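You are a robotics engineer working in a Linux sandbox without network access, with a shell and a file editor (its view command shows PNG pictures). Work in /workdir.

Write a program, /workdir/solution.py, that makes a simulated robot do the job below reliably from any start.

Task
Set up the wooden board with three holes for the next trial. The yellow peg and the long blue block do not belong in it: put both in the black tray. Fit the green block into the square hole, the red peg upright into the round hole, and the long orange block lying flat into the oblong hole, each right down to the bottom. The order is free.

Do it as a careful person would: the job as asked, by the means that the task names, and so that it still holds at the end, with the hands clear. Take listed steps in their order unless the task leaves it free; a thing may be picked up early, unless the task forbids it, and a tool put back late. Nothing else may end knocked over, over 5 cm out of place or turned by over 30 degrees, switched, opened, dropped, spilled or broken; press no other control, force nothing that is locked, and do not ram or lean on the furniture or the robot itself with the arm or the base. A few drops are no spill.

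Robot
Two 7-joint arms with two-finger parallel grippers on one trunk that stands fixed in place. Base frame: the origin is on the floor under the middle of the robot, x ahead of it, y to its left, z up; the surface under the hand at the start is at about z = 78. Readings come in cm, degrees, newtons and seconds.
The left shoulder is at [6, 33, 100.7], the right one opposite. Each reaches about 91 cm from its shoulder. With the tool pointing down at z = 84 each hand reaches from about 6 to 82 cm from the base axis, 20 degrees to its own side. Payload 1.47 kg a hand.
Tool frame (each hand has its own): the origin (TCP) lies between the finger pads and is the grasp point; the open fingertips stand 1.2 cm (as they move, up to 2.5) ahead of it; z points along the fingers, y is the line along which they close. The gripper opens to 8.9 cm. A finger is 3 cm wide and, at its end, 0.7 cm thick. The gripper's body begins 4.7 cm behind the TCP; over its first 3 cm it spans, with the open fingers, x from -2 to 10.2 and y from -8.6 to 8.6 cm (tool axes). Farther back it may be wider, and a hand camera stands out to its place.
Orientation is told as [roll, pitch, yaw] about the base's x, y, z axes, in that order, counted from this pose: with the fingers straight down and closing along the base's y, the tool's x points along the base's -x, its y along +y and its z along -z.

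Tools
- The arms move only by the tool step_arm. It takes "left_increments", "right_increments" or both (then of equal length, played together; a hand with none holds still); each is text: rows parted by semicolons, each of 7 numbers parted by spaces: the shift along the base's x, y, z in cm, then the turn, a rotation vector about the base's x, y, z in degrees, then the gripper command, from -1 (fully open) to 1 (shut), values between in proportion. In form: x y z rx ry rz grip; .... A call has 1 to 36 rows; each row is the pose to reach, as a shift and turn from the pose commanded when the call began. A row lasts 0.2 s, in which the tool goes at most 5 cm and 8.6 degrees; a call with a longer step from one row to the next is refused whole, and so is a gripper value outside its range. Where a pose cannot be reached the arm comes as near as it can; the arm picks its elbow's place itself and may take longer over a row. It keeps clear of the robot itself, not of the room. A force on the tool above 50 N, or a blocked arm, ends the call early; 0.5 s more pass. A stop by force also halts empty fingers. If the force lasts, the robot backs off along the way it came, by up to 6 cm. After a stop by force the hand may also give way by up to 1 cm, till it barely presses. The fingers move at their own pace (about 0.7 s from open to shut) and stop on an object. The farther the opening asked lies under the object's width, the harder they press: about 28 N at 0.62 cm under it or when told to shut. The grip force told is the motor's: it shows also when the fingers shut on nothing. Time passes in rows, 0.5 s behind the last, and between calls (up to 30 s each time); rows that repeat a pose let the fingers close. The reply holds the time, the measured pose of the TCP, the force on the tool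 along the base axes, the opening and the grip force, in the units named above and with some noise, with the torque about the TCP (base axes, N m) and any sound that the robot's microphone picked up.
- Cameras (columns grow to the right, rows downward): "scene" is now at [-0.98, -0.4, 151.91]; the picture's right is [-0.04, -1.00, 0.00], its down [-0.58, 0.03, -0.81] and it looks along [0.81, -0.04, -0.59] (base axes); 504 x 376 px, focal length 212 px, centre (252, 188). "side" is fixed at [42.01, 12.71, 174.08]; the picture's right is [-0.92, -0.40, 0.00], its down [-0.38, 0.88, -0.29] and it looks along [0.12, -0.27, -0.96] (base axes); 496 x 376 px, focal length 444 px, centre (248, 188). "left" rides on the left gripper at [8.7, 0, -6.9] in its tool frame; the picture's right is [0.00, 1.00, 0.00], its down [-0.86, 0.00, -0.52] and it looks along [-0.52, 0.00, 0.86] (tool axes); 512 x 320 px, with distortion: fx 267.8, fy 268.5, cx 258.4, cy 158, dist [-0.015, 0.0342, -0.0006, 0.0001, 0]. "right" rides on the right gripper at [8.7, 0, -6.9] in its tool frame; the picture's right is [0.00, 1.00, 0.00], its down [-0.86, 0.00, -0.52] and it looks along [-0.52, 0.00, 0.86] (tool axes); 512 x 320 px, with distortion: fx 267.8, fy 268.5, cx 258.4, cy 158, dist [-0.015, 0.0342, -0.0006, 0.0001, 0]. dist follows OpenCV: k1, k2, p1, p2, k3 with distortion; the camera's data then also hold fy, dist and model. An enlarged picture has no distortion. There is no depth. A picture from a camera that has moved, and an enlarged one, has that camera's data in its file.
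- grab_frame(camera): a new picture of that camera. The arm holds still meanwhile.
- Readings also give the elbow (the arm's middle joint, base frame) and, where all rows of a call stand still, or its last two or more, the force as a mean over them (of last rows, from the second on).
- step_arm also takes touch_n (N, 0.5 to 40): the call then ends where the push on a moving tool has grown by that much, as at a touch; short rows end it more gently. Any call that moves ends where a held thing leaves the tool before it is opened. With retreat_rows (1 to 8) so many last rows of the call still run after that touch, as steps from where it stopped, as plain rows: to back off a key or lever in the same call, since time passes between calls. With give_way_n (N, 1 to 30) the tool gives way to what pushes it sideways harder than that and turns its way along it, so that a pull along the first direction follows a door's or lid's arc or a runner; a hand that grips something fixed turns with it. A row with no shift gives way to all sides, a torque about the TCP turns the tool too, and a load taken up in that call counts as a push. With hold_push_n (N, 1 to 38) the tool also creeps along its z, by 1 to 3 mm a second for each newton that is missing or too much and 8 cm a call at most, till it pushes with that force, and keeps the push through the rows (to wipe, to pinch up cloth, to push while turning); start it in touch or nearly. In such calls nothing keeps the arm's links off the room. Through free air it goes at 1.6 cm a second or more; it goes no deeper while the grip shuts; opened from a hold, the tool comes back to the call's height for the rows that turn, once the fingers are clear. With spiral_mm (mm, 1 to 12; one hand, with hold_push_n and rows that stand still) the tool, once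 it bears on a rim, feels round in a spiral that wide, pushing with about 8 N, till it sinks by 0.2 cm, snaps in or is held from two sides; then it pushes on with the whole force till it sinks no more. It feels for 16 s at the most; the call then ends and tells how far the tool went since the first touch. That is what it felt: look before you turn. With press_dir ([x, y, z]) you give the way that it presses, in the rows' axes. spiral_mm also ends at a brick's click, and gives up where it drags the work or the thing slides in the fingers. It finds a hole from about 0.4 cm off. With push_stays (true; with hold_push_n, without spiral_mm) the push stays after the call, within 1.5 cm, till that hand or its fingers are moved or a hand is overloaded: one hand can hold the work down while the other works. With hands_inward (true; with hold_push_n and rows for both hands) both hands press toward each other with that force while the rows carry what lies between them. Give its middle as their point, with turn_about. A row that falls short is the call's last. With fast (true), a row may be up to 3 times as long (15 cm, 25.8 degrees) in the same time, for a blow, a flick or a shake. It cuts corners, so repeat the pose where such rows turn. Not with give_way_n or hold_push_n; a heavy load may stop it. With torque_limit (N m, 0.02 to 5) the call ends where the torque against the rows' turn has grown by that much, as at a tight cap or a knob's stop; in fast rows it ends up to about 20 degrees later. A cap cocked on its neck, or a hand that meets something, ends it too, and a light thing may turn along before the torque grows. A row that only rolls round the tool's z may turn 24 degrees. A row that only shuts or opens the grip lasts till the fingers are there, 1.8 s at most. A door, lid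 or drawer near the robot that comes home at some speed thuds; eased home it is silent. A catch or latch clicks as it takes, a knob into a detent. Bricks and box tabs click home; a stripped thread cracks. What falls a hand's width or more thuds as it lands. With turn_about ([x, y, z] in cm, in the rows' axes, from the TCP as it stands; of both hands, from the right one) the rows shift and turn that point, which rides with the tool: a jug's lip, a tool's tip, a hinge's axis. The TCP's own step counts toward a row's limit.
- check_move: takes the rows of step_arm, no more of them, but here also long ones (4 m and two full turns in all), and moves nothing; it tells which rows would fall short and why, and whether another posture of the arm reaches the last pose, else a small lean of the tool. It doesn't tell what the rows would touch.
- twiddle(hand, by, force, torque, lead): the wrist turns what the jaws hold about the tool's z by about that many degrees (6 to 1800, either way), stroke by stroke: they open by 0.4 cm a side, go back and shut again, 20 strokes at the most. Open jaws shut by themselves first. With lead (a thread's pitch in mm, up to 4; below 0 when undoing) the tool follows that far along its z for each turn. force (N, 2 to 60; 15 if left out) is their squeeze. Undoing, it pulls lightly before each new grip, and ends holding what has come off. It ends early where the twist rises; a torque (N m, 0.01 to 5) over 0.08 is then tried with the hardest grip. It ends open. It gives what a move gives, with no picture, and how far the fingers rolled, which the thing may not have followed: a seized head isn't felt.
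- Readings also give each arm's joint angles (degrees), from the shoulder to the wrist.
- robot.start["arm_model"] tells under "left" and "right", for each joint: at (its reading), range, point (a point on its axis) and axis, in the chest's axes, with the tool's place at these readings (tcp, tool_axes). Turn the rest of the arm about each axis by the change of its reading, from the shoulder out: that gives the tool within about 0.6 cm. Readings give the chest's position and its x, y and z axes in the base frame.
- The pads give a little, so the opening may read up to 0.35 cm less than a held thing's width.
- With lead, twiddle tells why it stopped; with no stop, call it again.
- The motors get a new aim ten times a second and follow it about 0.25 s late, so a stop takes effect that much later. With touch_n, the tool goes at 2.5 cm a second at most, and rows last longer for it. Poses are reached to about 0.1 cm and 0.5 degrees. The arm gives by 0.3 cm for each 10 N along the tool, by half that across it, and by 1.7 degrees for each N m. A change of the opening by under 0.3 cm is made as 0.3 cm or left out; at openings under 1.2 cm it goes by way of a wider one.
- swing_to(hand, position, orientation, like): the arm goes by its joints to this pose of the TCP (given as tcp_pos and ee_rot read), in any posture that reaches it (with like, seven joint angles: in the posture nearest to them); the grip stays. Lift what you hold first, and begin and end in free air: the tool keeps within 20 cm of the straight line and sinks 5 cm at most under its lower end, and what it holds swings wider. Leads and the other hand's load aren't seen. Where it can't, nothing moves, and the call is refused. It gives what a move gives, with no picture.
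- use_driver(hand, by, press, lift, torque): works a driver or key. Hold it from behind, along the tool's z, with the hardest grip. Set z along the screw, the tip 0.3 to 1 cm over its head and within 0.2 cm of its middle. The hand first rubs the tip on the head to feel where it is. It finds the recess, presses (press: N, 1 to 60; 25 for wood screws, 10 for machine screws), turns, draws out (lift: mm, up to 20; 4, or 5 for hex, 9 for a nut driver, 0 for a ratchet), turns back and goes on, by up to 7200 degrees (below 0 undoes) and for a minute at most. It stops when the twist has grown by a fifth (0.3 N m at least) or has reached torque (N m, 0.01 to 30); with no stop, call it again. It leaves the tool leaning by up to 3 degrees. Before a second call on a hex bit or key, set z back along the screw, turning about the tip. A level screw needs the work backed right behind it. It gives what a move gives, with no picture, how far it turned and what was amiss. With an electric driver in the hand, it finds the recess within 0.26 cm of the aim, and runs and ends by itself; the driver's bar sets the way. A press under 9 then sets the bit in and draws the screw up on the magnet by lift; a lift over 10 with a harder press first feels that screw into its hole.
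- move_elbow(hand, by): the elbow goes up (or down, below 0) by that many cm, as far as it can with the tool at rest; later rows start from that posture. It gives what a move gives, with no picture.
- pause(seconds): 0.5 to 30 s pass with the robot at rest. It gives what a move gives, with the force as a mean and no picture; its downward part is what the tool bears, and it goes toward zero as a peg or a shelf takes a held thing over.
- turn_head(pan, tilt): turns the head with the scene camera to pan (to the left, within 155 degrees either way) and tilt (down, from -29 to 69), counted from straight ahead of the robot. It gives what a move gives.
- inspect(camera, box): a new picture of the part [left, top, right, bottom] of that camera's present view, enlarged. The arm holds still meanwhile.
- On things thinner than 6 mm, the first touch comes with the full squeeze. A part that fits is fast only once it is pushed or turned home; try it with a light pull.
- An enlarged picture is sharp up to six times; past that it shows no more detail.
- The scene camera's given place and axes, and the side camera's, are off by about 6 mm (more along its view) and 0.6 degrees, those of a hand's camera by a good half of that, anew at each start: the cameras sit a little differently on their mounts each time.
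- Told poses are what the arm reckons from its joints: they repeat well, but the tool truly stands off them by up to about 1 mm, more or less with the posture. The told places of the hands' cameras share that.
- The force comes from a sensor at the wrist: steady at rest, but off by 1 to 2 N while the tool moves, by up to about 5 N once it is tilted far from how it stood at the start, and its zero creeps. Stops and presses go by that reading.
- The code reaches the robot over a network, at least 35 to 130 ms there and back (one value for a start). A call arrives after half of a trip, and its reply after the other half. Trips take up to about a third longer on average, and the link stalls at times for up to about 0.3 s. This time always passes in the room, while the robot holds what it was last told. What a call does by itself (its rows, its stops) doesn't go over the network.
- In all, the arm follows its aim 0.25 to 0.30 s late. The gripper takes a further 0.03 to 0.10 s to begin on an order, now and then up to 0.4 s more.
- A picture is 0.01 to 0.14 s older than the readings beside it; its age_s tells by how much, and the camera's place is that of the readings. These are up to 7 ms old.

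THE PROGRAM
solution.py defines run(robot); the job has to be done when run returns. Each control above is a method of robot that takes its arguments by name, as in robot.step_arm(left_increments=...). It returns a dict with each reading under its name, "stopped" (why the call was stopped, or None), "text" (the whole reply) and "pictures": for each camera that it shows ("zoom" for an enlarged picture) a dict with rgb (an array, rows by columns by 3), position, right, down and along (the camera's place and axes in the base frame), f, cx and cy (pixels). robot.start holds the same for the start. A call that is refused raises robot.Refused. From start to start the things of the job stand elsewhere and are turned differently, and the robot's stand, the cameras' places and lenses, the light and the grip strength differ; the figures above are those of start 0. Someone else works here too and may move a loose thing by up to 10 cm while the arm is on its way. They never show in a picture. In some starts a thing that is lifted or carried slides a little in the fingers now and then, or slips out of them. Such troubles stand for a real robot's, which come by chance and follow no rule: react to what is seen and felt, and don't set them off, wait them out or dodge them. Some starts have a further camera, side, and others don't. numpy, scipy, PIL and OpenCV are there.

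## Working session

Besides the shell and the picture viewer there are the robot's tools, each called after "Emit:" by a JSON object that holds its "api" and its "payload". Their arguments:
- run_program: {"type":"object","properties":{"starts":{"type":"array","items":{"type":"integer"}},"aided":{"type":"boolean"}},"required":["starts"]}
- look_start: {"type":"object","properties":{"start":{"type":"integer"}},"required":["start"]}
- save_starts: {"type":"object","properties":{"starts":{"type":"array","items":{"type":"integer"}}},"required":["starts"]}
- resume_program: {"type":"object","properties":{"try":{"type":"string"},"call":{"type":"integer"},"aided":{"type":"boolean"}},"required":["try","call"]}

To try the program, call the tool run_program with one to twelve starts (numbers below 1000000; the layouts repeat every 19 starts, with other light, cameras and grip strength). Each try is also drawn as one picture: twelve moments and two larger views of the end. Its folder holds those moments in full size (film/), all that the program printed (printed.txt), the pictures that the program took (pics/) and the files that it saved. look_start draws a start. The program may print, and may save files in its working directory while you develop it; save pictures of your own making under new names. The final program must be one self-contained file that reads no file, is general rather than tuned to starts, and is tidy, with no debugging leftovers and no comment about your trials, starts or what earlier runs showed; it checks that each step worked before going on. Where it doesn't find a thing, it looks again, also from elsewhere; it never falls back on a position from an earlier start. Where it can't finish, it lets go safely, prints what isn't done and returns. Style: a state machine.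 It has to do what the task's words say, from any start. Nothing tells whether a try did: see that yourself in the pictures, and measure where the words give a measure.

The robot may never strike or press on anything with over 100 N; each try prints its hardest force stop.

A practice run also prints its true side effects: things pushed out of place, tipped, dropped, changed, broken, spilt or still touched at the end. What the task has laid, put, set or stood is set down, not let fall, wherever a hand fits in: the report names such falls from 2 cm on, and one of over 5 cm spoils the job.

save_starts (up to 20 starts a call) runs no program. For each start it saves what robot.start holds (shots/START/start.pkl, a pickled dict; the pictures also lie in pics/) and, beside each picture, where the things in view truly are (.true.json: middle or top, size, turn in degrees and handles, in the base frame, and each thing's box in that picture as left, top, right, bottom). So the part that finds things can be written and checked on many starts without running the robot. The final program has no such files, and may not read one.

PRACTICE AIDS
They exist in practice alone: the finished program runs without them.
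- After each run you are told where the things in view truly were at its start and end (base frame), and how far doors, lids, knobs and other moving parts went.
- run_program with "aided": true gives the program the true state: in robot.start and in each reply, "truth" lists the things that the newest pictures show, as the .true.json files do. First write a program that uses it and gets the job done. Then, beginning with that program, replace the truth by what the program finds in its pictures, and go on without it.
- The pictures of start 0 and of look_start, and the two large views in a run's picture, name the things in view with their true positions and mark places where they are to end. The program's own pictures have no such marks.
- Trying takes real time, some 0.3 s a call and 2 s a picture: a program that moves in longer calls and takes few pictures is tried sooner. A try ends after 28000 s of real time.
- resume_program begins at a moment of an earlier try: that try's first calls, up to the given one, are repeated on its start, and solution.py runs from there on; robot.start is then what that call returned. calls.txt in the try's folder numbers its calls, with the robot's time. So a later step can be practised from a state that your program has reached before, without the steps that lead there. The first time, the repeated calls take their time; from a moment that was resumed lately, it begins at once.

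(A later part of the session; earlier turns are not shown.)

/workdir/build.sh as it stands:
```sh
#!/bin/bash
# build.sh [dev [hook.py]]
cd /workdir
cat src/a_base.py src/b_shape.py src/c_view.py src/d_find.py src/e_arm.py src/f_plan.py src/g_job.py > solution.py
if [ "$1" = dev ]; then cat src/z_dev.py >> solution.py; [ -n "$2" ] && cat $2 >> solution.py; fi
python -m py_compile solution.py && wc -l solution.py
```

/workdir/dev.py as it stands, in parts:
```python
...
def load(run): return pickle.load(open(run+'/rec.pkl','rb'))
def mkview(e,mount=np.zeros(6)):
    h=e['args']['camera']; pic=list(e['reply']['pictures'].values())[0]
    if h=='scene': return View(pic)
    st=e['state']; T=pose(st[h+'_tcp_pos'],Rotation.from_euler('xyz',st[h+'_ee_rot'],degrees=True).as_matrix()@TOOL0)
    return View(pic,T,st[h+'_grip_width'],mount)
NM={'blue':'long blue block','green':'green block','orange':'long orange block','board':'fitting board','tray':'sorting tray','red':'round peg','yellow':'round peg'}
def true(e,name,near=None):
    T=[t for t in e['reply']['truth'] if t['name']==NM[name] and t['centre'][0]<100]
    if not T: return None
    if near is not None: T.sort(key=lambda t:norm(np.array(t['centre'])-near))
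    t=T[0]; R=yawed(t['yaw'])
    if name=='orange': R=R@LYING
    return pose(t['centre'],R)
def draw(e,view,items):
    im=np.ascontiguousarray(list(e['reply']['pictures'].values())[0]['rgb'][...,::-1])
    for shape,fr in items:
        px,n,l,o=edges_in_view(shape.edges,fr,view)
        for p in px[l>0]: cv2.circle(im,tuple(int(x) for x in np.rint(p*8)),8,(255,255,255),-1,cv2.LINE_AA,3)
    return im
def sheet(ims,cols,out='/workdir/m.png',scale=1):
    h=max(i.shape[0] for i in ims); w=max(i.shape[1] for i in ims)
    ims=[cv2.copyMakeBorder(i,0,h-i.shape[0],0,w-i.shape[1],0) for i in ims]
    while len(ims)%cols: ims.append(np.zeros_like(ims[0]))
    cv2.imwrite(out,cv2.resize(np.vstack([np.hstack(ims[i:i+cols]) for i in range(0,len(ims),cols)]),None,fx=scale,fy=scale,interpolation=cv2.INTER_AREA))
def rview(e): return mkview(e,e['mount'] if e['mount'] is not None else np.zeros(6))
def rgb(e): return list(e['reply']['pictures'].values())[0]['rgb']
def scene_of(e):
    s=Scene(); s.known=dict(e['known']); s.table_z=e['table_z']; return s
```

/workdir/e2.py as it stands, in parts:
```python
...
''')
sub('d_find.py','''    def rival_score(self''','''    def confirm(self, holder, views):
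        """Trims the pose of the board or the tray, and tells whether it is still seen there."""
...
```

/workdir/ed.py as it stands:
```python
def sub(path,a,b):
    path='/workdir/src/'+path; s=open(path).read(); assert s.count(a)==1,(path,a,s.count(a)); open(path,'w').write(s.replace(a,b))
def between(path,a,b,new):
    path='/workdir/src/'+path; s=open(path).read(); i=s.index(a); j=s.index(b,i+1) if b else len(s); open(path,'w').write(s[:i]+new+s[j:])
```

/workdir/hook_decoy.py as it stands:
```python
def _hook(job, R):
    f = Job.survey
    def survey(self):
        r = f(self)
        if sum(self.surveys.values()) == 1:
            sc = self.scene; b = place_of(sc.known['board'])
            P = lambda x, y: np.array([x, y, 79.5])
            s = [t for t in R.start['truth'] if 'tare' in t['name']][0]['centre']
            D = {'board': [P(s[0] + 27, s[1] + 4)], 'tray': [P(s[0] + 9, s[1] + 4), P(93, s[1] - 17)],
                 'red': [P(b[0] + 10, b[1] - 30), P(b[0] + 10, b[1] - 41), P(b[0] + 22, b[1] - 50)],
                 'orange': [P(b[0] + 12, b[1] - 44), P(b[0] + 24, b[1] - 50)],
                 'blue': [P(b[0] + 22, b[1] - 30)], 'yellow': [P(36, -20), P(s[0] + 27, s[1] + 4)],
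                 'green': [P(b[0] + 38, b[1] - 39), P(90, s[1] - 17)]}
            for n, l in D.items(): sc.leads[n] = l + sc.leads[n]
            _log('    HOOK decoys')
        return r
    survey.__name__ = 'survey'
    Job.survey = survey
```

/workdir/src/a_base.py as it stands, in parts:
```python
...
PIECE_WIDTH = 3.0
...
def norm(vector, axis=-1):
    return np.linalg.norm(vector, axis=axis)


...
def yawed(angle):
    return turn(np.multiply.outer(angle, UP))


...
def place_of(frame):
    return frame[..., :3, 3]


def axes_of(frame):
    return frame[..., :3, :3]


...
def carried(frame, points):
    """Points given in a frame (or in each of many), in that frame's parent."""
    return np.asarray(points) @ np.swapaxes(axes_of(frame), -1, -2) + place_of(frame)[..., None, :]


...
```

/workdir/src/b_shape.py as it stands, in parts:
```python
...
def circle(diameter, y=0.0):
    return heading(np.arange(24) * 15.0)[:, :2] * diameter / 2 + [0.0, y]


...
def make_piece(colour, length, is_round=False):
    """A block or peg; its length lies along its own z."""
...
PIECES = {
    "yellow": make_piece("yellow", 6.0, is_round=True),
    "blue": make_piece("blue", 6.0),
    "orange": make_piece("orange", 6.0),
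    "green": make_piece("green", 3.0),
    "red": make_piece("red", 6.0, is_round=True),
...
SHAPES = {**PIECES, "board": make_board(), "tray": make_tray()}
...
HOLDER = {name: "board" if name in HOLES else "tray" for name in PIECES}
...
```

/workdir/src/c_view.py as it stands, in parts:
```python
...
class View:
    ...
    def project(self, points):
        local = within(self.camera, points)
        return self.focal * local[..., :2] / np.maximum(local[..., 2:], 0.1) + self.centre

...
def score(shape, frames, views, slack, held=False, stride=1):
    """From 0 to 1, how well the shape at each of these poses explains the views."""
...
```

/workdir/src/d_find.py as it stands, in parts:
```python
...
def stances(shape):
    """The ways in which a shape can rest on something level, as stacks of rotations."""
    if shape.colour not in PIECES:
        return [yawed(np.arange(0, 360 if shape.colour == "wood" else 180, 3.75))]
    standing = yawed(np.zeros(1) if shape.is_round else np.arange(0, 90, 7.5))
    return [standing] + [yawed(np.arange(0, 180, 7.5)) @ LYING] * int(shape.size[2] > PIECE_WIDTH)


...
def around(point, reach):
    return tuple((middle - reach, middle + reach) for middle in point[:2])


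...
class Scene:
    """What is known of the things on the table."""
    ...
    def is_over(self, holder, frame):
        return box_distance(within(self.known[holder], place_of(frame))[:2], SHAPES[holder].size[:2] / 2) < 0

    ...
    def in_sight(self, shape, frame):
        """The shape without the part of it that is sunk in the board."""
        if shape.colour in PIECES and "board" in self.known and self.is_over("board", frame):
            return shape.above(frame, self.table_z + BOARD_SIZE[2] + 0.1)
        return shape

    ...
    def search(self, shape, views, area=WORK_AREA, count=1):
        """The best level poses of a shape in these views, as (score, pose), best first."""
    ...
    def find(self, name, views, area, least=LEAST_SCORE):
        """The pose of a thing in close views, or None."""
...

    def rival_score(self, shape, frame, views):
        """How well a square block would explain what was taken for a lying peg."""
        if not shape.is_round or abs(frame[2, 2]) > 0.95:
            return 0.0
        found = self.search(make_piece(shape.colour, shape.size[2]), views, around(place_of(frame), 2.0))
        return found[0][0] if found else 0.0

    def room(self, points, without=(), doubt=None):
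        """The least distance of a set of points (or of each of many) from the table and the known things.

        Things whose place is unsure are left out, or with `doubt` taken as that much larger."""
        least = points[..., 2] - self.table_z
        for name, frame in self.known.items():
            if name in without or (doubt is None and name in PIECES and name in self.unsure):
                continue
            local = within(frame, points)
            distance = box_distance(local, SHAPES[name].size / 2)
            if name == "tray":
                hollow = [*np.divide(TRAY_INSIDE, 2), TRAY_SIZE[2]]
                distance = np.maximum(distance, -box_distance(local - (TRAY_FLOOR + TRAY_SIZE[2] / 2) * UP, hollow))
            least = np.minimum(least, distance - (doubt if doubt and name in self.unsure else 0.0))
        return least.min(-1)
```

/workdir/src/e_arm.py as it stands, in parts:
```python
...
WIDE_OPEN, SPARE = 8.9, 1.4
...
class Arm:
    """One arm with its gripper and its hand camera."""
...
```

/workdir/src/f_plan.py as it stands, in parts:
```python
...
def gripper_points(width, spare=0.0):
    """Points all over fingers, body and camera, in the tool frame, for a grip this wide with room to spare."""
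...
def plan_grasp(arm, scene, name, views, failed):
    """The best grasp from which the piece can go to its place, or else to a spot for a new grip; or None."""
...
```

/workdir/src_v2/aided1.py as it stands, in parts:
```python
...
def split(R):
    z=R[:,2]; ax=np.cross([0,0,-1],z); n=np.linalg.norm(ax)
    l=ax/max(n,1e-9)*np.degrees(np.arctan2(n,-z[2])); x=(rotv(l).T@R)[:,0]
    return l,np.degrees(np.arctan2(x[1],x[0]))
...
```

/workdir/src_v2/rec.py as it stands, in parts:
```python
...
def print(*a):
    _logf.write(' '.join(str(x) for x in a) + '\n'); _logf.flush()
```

```bash
cd /workdir && python - <<'E'
from ed import sub,between
between('d_find.py','    def rival_score','    def room','''    def rival_score(self, shape, frame, views):
        """How well a cube would explain what was taken for a long piece, or a square block a lying peg."""
        if shape.colour not in PIECES or shape.size[2] == PIECE_WIDTH:
            return 0.0
        lengths = [PIECE_WIDTH] + [shape.size[2]] * bool(shape.is_round and abs(frame[2, 2]) < 0.95)
        found = [self.search(make_piece(shape.colour, size), views, around(place_of(frame), 3.0)) for size in lengths]
        return max([quality for hits in found for quality, _ in hits], default=0.0)

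''')
sub('d_find.py','''        return [yawed(np.arange(0, 360 if shape.colour == "wood" else 180, 3.75))]
''','''        return [yawed(np.arange(0, 180, 3.75) + half) for half in ((0, 180) if shape.colour == "wood" else (0,))]
''')
E
cat > t42.py <<'E'
# quality against rivals, for true finds and decoys
from dev import *
import resource
orig=Scene.rival_score; last={}
def rs(self,shape,frame,views):
    last['r']=orig(self,shape,frame,views); last['q']=score(self.in_sight(shape,frame),frame[None],views,.1)[0]; last['f']=frame; return last['r']
Scene.rival_score=rs
res=[]
for run in sorted(sum((glob.glob('runs/'+g) for g in sys.argv[1:]),[])):
    try: L=load(run)
    except Exception: continue
    out=[]; i=0
    while i<len(L):
        e=L[i]; st,name=e['tag'].split()
        if st in('locate','check') and i+1<len(L) and L[i+1]['tag']==e['tag']:
            vs=[rview(e),rview(L[i+1])]; sc=scene_of(e)
            aim=place_of(vs[0].tool)+axes_of(vs[0].tool)@[-2.5,0,17]
            for nm in ([name] if st=='locate' else [p for p in PIECES if HOLDER[p]==name and p in e['known'] and name in e['known'] and sc.is_over(name,e['known'][p])]):
                if nm=='green': continue
                last.clear(); f=sc.find(nm,vs,around(aim,12.0) if st=='locate' else around(place_of(e['known'][nm]),3.))
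                if not last: continue
                t=true(L[i+1],nm,place_of(last['f'])); ok=t is not None and norm(place_of(t)-place_of(last['f']))<1.5
                res.append((nm,ok,last['q'],last['r']))
                if not ok or last['r']>.8*last['q']: out.append(f"{nm}@{i} {'true' if ok else 'DECOY'} q{last['q']:.2f} r{last['r']:.2f} {'rej' if f is None else 'acc'}")
            i+=2
        else: i+=1
    if out: print(run[5:],' | '.join(out),flush=True)
for nm in PIECES:
    a=np.array([r[2:] for r in res if r[0]==nm and r[1]])
    if len(a): print(nm,len(a),'rival/q',np.percentile(a[:,1]/a[:,0],[50,90,100]))
E
(timeout 570 python t42.py '020*' '019*2[47]*' > o1.txt &  timeout 570 python t42.py '008*' '010*' > o2.txt; wait); cat o1.txt o2.txt
```

```text
019_start224 orange@26 true q0.91 r0.75 acc | orange@32 true q0.91 r0.74 acc
019_start245 orange@31 true q0.86 r0.71 acc | orange@37 true q0.86 r0.71 acc
019_start270 orange@31 true q0.91 r0.75 acc | orange@37 true q0.90 r0.73 acc
020_start220 orange@32 DECOY q0.54 r0.84 rej | red@52 DECOY q0.48 r0.87 rej | red@54 DECOY q0.58 r0.86 rej | red@56 DECOY q0.39 r0.81 rej
020_start225 orange@41 true q0.88 r0.72 acc | orange@51 true q0.88 r0.71 acc | red@53 DECOY q0.48 r0.76 rej | red@55 DECOY q0.40 r0.77 rej | red@57 DECOY q0.36 r0.67 rej
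020_start247 orange@32 DECOY q0.38 r0.82 rej | orange@36 DECOY q0.36 r0.70 rej | orange@50 true q0.89 r0.73 acc | orange@60 true q0.88 r0.72 acc | red@62 DECOY q0.46 r0.68 rej | red@64 DECOY q0.38 r0.67 rej | red@66 DECOY q0.37 r0.43 rej
020_start292 orange@34 DECOY q0.38 r0.78 rej | orange@48 true q0.90 r0.74 acc | orange@58 true q0.89 r0.74 acc | red@60 DECOY q0.44 r0.67 rej | red@62 DECOY q0.45 r0.68 rej | red@64 DECOY q0.35 r0.42 rej
yellow 32 rival/q [0.3  0.46 0.55]
blue 24 rival/q [0.43 0.53 0.6 ]
orange 32 rival/q [0.76 0.83 0.83]
red 16 rival/q [0.36 0.45 0.48]
008_start0 orange@65 true q0.90 r0.73 acc | orange@76 true q0.90 r0.73 acc
008_start1 orange@28 true q0.86 r0.72 acc | orange@33 true q0.86 r0.72 acc
008_start2 orange@44 true q0.87 r0.72 acc | orange@53 true q0.86 r0.71 acc
008_start3 orange@47 true q0.87 r0.70 acc
008_start4 orange@52 true q0.87 r0.71 acc | orange@68 true q0.86 r0.71 acc
008_start6 blue@34 DECOY q0.62 r0.14 acc | orange@52 true q0.90 r0.74 acc | orange@58 true q0.91 r0.73 acc
010_start1 orange@37 true q0.86 r0.71 acc | orange@43 true q0.87 r0.71 acc
010_start16 orange@35 true q0.90 r0.73 acc | orange@49 true q0.89 r0.74 acc
010_start6 blue@40 DECOY q0.44 r0.23 acc | orange@55 true q0.90 r0.74 acc | orange@61 true q0.90 r0.73 acc
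010_start7 orange@49 true q0.89 r0.73 acc | orange@58 true q0.88 r0.73 acc
yellow 71 rival/q [0.37 0.55 0.62]
blue 55 rival/q [0.49 0.63 0.73]
orange 65 rival/q [0.66 0.83 0.84]
red 44 rival/q [0.35 0.44 0.47]
```

```bash
cd /workdir && cat > t43.py <<'E'
from dev import *
ims=[]
for run,i in(('runs/008_start6',34),('runs/010_start6',40)):
    L=load(run); e=L[i]; vs=[rview(e),rview(L[i+1])]; sc=scene_of(e)
    aim=place_of(vs[0].tool)+axes_of(vs[0].tool)@[-2.5,0,17]
    f=sc.find('blue',vs,around(aim,12.0) if e['tag'].startswith('locate') else around(place_of(e['known']['blue']),3.))
    print(e['tag'],place_of(f),f[:3,2],[(t['centre'],t.get('tilt')) for t in L[i+1]['reply']['truth'] if 'blue' in t['name']])
    ims+=[draw(L[i+k],vs[k],[(SHAPES['blue'],f)]) for k in(0,1)]
sheet(ims,4,scale=.8)
E
python t43.py
```

```text
locate blue [55.16  5.96 82.81] [-0.87  0.11  0.48] [([54.8, 6.7, 81.4], 61)]
locate blue [54.07  2.8  79.71] [ 0.99 -0.06 -0.1 ] [([54.6, 3.1, 81.5], 62)]
```

View /workdir/m.png

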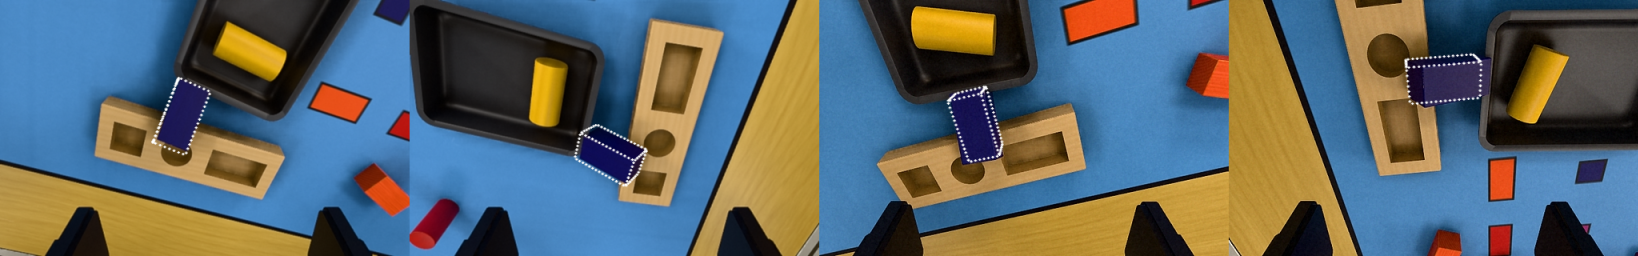

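```bash
cd /workdir && awk '/locate green/{f=1} f' runs/019_start282/log.txt | head -16 | cut -c1-180; cat > t44.py <<'E'
from dev import *
L=load('runs/019_start282'); idx=[i for i,e in enumerate(L) if e['tag'] in('locate green','grasp green')]
class R: start={**L[idx[1]]['state']}
arm=Arm(R,'right'); e=L[idx[2]]; sc=scene_of(e); sc.overview=[mkview(L[i]) for i in range(3)]
vs=[rview(L[i]) for i in idx[:2]]
p=plan_grasp(arm,sc,'green',vs,[]); p2=plan_grasp(arm,sc,'green',vs,[p.tool]); print(p.cost,p2.cost)
ims=[]
for i in idx[:3]:
    v=rview(L[i]); im=np.ascontiguousarray(rgb(L[i])[...,::-1])
    for pl,c in((p,(255,255,255)),(p2,(0,0,0))):
        pts=carried(pl.tool,gripper_points(3.0,SPARE)); pts=pts[pts[:,2]<81.5]
        for u in v.project(pts): cv2.circle(im,tuple(int(x) for x in u),2,c,-1)
    ims.append(im)
sheet(ims,3)
E
python t44.py
```

```text
[195s #109 p28] locate green right 
    find green 0.86 [ 71.32 -43.89  79.58] yaw 27.5 zz 1.00 | err [-0.08  0.01  0.08] dyaw 0.5 tilt 0
    done ['blue', 'orange', 'yellow']
[204s #114 p30] grasp green right 
    plan_grasp 4.85 board pitch 0 twist 37 stretch 58.9 grip [0.   0.   2.19] W3
    track 0.92 shift [-0.03 -0.01  0.  ] [ 71.29 -43.9   79.58] yaw -152.6 zz 1.00 | err [-0.11  0.    0.08] dyaw 0.4 tilt 0
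    stop#121 stopped in row 16 (right hand): the force on the t [71.29, -43.93, 83.18] [-0.1, 0.3, 0.8]
    give_way failed
[216s #123 p31] locate green right 
    find green 0.89 [ 71.32 -43.91  79.58] yaw 27.6 zz 1.00 | err [-0.08 -0.01  0.08] dyaw 0.6 tilt 0
    done ['blue', 'orange', 'yellow']
[222s #129 p33] grasp green right 
    plan_grasp 5.08 board pitch 0 twist -53 stretch 58.9 grip [0.   0.   2.19] W3
    track 0.92 shift [-0.03  0.04  0.  ] [ 71.3  -43.87  79.58] yaw 117.1 zz 1.00 | err [-0.1   0.03  0.08] dyaw 0.1 tilt 0
[234s #137 p34] carry green right board
    hover board at [49.85  7.76 86.41] goal [49.91  7.74 82.57] pitch 0 twist -43 stretch 52.7 w 2.99
4.848685151818737 5.244573136401632
```

View /workdir/m.png

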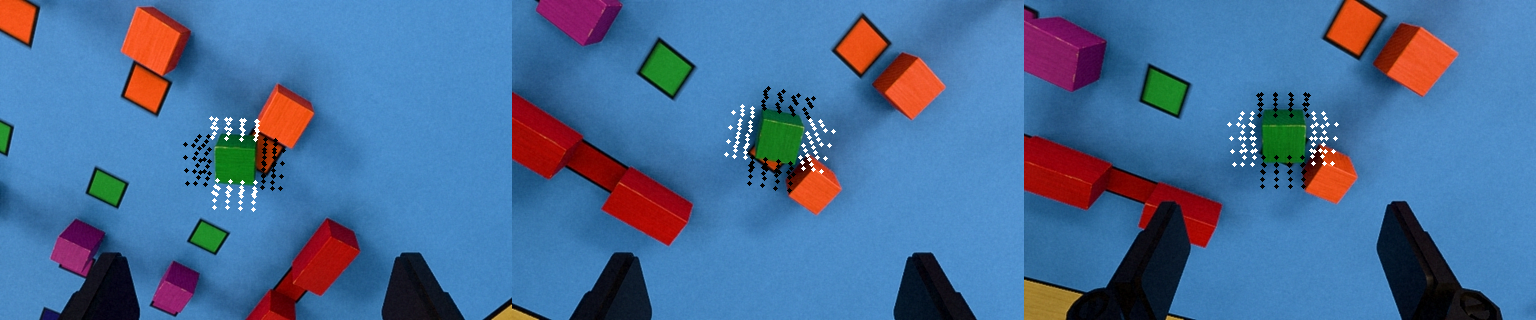

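```bash
cd /workdir && cat > t45.py <<'E'
from dev import *
for run in sorted(sum((glob.glob('runs/'+g) for g in sys.argv[1:]),[])):
    try: L=load(run)
    except Exception: continue
    first={}; held=set(); out=set()
    for e in L:
        st,name=e['tag'].split()
        if st=='align': held.add(name)
        for t in e['reply'].get('truth') or []:
            if 'centre' not in t: continue
            c=np.array(t['centre'])
            for nm in SHAPES:
                if t['name']!=NM[nm] or nm in held: continue
                if nm in('red','yellow'):
                    if nm=='yellow' or c[2]>81.2 or c[0]>100: continue
                k=first.setdefault(nm,c)
                if norm(c-k)>.3 and c[0]<100: out.add((nm,tuple(k),tuple(c)))
    if out: print(run,[(a,np.array(b),np.array(c)) for a,b,c in out][:3])
print('checked')
E
python t45.py '019*' '020*' '007*'; sed -i "s/s = \[t for t in R.start\['truth'\] if 'tare' in t\['name'\]\]\[0\]\['centre'\]/s = ([t['centre'] for t in R.start['truth'] if 'tare' in t['name']] + [[50, 46.5]])[0]/" hook_decoy.py; ./build.sh dev hook_decoy.py
```

```text
runs/007_start37 [('board', array([60. ,  8.5, 79.3]), array([60.1,  8. , 79.3]))]
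checked
1650 solution.py
```

Emit:
{"api": "run_program", "payload": {"starts": [292,271,233,247], "aided": true}}

```text
start 292: the program ran to its end; ended at 387 s after 239 calls; force stops 0; side effects: none; picture: runs/021_start292/film.png
truly, at the start (base frame, cm): round peg middle [53.6, 11.8, 81.8], turned 180.0 degrees; tray top [68.2, -4.6, 78.4], turned -105.0 degrees; long blue block middle [53.6, -0.3, 81.8], turned 180.0 degrees; green block middle [69.1, -27.1, 79.5], turned -6.0 degrees; square hole top [53.6, 11.8, 78.8], turned 180.0 degrees; round peg middle [73.1, 17.4, 81.0], turned -128.0 degrees; round hole top [53.6, 6.5, 78.8], turned 180.0 degrees; long orange block middle [55.2, -23.1, 79.5], turned 164.0 degrees; oblong hole top [53.6, -0.3, 78.8], turned 180.0 degrees; fitting board middle [53.6, 5.0, 79.3], turned 180.0 degrees; long red block middle [63.8, -25.4, 79.5], turned 180.0 degrees; block scale tare button middle [49.9, 41.5, 79.9], slid to -0.0 (shut 0.0, open 0.2); long red block middle [63.8, -35.4, 79.5], turned -179.0 degrees; sorting tray middle [68.2, -4.6, 79.6], turned -105.0 degrees; purple block middle [73.8, -24.9, 79.5], turned 178.0 degrees; block scale middle [58.5, 47.0, 78.9], turned -90.0 degrees
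truly, at the end (base frame, cm): round peg middle [68.3, -0.9, 81.4], turned 179.0 degrees; tray top [68.2, -4.6, 78.4], turned -105.0 degrees; long blue block middle [66.4, -7.6, 81.4], turned -180.0 degrees; green block middle [53.6, 11.8, 80.3], turned 1.0 degrees; square hole top [53.6, 11.8, 78.8], turned 180.0 degrees; round peg middle [53.6, 6.5, 81.8], turned -129.0 degrees; round hole top [53.6, 6.5, 78.8], turned 180.0 degrees; long orange block middle [53.6, -0.3, 80.3], turned 179.0 degrees; oblong hole top [53.6, -0.3, 78.8], turned 180.0 degrees; scale power button middle [49.9, 52.5, 80.1], slid to -0.0 (shut 0.0, open 0.2); block scale tare button middle [49.9, 41.5, 79.9], slid to -0.0 (shut 0.0, open 0.2); block scale middle [58.5, 47.0, 78.9], turned -90.0 degrees
truly, parts that move: block scale tare button slides from 0 (shut) to 2 (open) mm: -0 at the start, -0 to -0 on the way, -0 at the end; scale power button slides from 0 (shut) to 2 (open) mm: -0 at the start, -0 to -0 on the way, -0 at the end; block box lid turns from 0 (shut) to 104 (open) degrees: -0 at the start, -0 to -0 on the way, -0 at the end; turntable platter turns from 0 (shut) to 360 (open) degrees: 0 at the start, 0 to 0 on the way, 0 at the end; timer start button slides from 0 (shut) to 3 (open) mm: -0 at the start, -0 to -0 on the way, -0 at the end; timer stop button slides from 0 (shut) to 3 (open) mm: -0 at the start, -0 to -0 on the way, -0 at the end; timer reset button slides from 0 (shut) to 3 (open) mm: -0 at the start, -0 to -0 on the way, -0 at the end
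All five pieces are in place.

start 271: the program ran to its end; ended at 396 s after 242 calls; force stops 0; side effects: none; picture: runs/021_start271/film.png
truly, at the start (base frame, cm): round peg middle [50.0, 11.6, 81.8], turned -180.0 degrees; tray top [66.8, 12.2, 78.4], turned -10.0 degrees; long blue block middle [50.0, -0.5, 81.8], turned -180.0 degrees; green block middle [78.0, -33.9, 79.5], turned 137.0 degrees; square hole top [50.0, 11.6, 78.8], turned -180.0 degrees; round peg middle [69.7, 25.7, 81.0], turned 158.0 degrees; round hole top [50.0, 6.3, 78.8], turned -180.0 degrees; long orange block middle [58.8, -18.2, 79.5], turned -106.0 degrees; oblong hole top [50.0, -0.5, 78.8], turned -180.0 degrees; fitting board middle [50.0, 4.8, 79.3], turned -180.0 degrees; long red block middle [60.2, -25.6, 79.5], turned -180.0 degrees; long red block middle [60.2, -35.6, 79.5], turned -179.0 degrees; purple block middle [70.2, -25.1, 79.5], turned 178.0 degrees; sorting tray middle [66.8, 12.2, 79.6], turned -10.0 degrees
truly, at the end (base frame, cm): round peg middle [63.0, 11.9, 81.4], turned -179.0 degrees; tray top [66.8, 12.2, 78.4], turned -10.0 degrees; long blue block middle [70.6, 12.4, 81.4], turned 170.0 degrees; green block middle [50.0, 11.4, 80.3], turned 180.0 degrees; square hole top [50.0, 11.5, 78.8], turned -180.0 degrees; round peg middle [50.0, 6.1, 81.8], turned 157.0 degrees; round hole top [50.0, 6.2, 78.8], turned -180.0 degrees; long orange block middle [50.0, -0.7, 80.3], turned 0.0 degrees; oblong hole top [50.0, -0.6, 78.8], turned -180.0 degrees; scale power button middle [49.9, 57.5, 80.1], slid to -0.0 (shut 0.0, open 0.2); block scale tare button middle [49.9, 46.5, 79.9], slid to -0.0 (shut 0.0, open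 0.2); block scale middle [58.5, 52.0, 78.9], turned -90.0 degrees; long red block middle [60.2, -35.6, 79.5], turned -179.0 degrees
truly, parts that move: scale power button slides from 0 (shut) to 2 (open) mm: -0 at the start, -0 to -0 on the way, -0 at the end; block scale tare button slides from 0 (shut) to 2 (open) mm: -0 at the start, -0 to -0 on the way, -0 at the end; block box lid turns from 0 (shut) to 104 (open) degrees: -0 at the start, -0 to -0 on the way, -0 at the end; turntable platter turns from 0 (shut) to 360 (open) degrees: 0 at the start, 0 to 0 on the way, 0 at the end; timer start button slides from 0 (shut) to 3 (open) mm: -0 at the start, -0 to -0 on the way, -0 at the end; timer stop button slides from 0 (shut) to 3 (open) mm: -0 at the start, -0 to -0 on the way, -0 at the end; timer reset button slides from 0 (shut) to 3 (open) mm: -0 at the start, -0 to -0 on the way, -0 at the end
All five pieces are in place.

start 233: the program ran to its end; ended at 394 s after 233 calls; force stops 0; side effects: none; picture: runs/021_start233/film.png
truly, at the start (base frame, cm): round peg middle [50.0, 11.6, 81.8], turned 180.0 degrees; tray top [66.8, 12.2, 78.4], turned -10.0 degrees; long blue block middle [50.0, -0.5, 81.8], turned 180.0 degrees; green block middle [78.0, -33.9, 79.5], turned 137.0 degrees; square hole top [50.0, 11.6, 78.8], turned 180.0 degrees; round peg middle [69.7, 25.7, 81.0], turned 158.0 degrees; round hole top [50.0, 6.3, 78.8], turned 180.0 degrees; long orange block middle [58.8, -18.2, 79.5], turned -106.0 degrees; oblong hole top [50.0, -0.5, 78.8], turned 180.0 degrees; long red block middle [60.2, -25.6, 79.5], turned 180.0 degrees; fitting board middle [50.0, 4.8, 79.3], turned 180.0 degrees; long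 red block middle [60.2, -35.6, 79.5], turned -179.0 degrees; purple block middle [70.2, -25.1, 79.5], turned 178.0 degrees; sorting tray middle [66.8, 12.2, 79.6], turned -10.0 degrees
truly, at the end (base frame, cm): round peg middle [63.1, 11.9, 81.4], turned -175.0 degrees; tray top [66.8, 12.2, 78.4], turned -10.0 degrees; long blue block middle [70.6, 12.4, 81.4], turned 170.0 degrees; green block middle [49.9, 11.4, 80.3], turned 180.0 degrees; square hole top [50.0, 11.6, 78.8], turned 180.0 degrees; round peg middle [50.0, 6.3, 81.8], turned 157.0 degrees; round hole top [50.0, 6.3, 78.8], turned 180.0 degrees; long orange block middle [50.2, -0.5, 80.3], turned 0.0 degrees; oblong hole top [50.0, -0.5, 78.8], turned 180.0 degrees; block scale tare button middle [49.9, 46.5, 79.9], slid to -0.0 (shut 0.0, open 0.2); block scale middle [58.5, 52.0, 78.9], turned -90.0 degrees; long red block middle [60.2, -35.6, 79.5], turned -179.0 degrees
truly, parts that move: block scale tare button slides from 0 (shut) to 2 (open) mm: -0 at the start, -0 to -0 on the way, -0 at the end; scale power button slides from 0 (shut) to 2 (open) mm: -0 at the start, -0 to -0 on the way, -0 at the end; block box lid turns from 0 (shut) to 104 (open) degrees: -0 at the start, -0 to -0 on the way, -0 at the end; turntable platter turns from 0 (shut) to 360 (open) degrees: 0 at the start, 0 to 0 on the way, 0 at the end; timer start button slides from 0 (shut) to 3 (open) mm: -0 at the start, -0 to -0 on the way, -0 at the end; timer stop button slides from 0 (shut) to 3 (open) mm: -0 at the start, -0 to -0 on the way, -0 at the end; timer reset button slides from 0 (shut) to 3 (open) mm: -0 at the start, -0 to -0 on the way, -0 at the end
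All five pieces are in place.

start 247: the program ran to its end; ended at 389 s after 239 calls; force stops 0; side effects: none; picture: runs/021_start247/film.png
truly, at the start (base frame, cm): round peg middle [53.4, 6.8, 81.8], turned 180.0 degrees; tray top [68.2, -5.1, 78.4], turned -172.0 degrees; long blue block middle [53.4, -5.3, 81.8], turned 180.0 degrees; green block middle [76.7, -41.3, 79.5], turned -46.0 degrees; square hole top [53.4, 6.8, 78.8], turned 180.0 degrees; round peg middle [66.4, 11.6, 81.0], turned 139.0 degrees; round hole top [53.4, 1.5, 78.8], turned 180.0 degrees; long orange block middle [58.1, -18.5, 79.5], turned -21.0 degrees; oblong hole top [53.4, -5.3, 78.8], turned 180.0 degrees; fitting board middle [53.4, 0.0, 79.3], turned 180.0 degrees; block scale tare button middle [49.9, 36.5, 79.9], slid to -0.0 (shut 0.0, open 0.2); long red block middle [63.6, -30.4, 79.5], turned 180.0 degrees; sorting tray middle [68.2, -5.1, 79.6], turned -172.0 degrees; block scale middle [58.5, 42.0, 78.9], turned -90.0 degrees; long red block middle [63.6, -40.4, 79.5], turned -179.0 degrees; scale power button middle [49.9, 47.5, 80.1], slid to -0.0 (shut 0.0, open 0.2)
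truly, at the end (base frame, cm): round peg middle [64.6, -4.7, 81.4], turned 174.0 degrees; tray top [68.2, -5.1, 78.4], turned -172.0 degrees; long blue block middle [72.0, -5.5, 81.4], turned -172.0 degrees; green block middle [53.4, 6.7, 80.3], turned -89.0 degrees; square hole top [53.4, 6.8, 78.8], turned -180.0 degrees; round peg middle [53.5, 1.4, 81.8], turned 139.0 degrees; round hole top [53.4, 1.5, 78.8], turned -180.0 degrees; long orange block middle [53.3, -5.5, 80.3], turned 0.0 degrees; oblong hole top [53.4, -5.3, 78.8], turned -180.0 degrees; scale power button middle [49.9, 47.5, 80.1], slid to -0.0 (shut 0.0, open 0.2); block scale tare button middle [49.9, 36.5, 79.9], slid to -0.0 (shut 0.0, open 0.2); block scale middle [58.5, 42.0, 78.9], turned -90.0 degrees; long red block middle [63.6, -40.4, 79.5], turned -179.0 degrees
truly, parts that move: block scale tare button slides from 0 (shut) to 2 (open) mm: -0 at the start, -0 to -0 on the way, -0 at the end; scale power button slides from 0 (shut) to 2 (open) mm: -0 at the start, -0 to -0 on the way, -0 at the end; block box lid turns from 0 (shut) to 104 (open) degrees: -0 at the start, -0 to -0 on the way, -0 at the end; turntable platter turns from 0 (shut) to 360 (open) degrees: 0 at the start, 0 to 0 on the way, 0 at the end; timer start button slides from 0 (shut) to 3 (open) mm: -0 at the start, -0 to -0 on the way, -0 at the end; timer stop button slides from 0 (shut) to 3 (open) mm: -0 at the start, -0 to -0 on the way, -0 at the end; timer reset button slides from 0 (shut) to 3 (open) mm: -0 at the start, -0 to -0 on the way, -0 at the end
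All five pieces are in place.
```

```bash
cd /workdir && R=$(ls runs | tail -1 | cut -c1-3); python lg.py "$R*"; grep -h END runs/$R*/log.txt
```

```text
021_start233 <<decoys>> **board=None **tray=None **tray=None |Yl y.82 p0/2.8 s-0.03 |Bl b.77 p0/2.8 s0.01 |Or **orange=None |Or **orange=None |Or o.86 p0/2.2 s0.68 |Gr g.85 |Gr g.84 p16/2.6 s0.64 |Rr **red=None |Rr **red=None |Rr **red=None |Rl r.80 p0/2.8 s0.12 END 394
021_start247 <<decoys>> **board=None **tray=None **tray=None |Yl y.68 p8/2.8 s0.04 |Br b.77 p8/2.8 s0.03 |Or **orange=None |Or **orange=None |Or o.65 p0/1.8*END s0.77 |Gr **green=None |Gl **green=None |Gr g.71 p16/2.6 s0.54 |Rr **red=None |Rr **red=None |Rr **red=None |Rl r.75 p0/2.8 s0.00 END 389
021_start271 <<decoys>> **board=None **tray=None **tray=None |Yl y.80 p0/2.8 slid(0.0,1.3,2) s0.07 |Bl b.85 p0/2.8 s0.05 |Or **orange=None |Or **orange=None |Or o.74 p0/2.2 slid(-0.1,0.1,-4) s0.67 |Gr g.77 |Gr g.76 p16/2.6 s0.56 |Rr **red=None |Rr **red=None |Rr **red=None |Rl r.75 p0/2.8 s1.87 **spiral clock: s0.19 END 396
021_start292 <<decoys>> **board=None **tray=None **tray=None |Yl y.77 p8/2.8 s0.04 |Br b.78 p0/2.8 s0.04 |Or **orange=None |Or **orange=None |Or o.90 p0/2.2 s0.61 |Gr **green=None |Gl **green=None |Gr g.85 p0/2.2 s0.61 |Rr **red=None |Rr **red=None |Rr **red=None |Rl r.69 p8/2.8 s-0.00 END 387
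END 394.40 cpu 100.71 MB 325
END 388.90 cpu 96.06 MB 332
END 395.80 cpu 89.92 MB 334
END 387.10 cpu 99.87 MB 334
```

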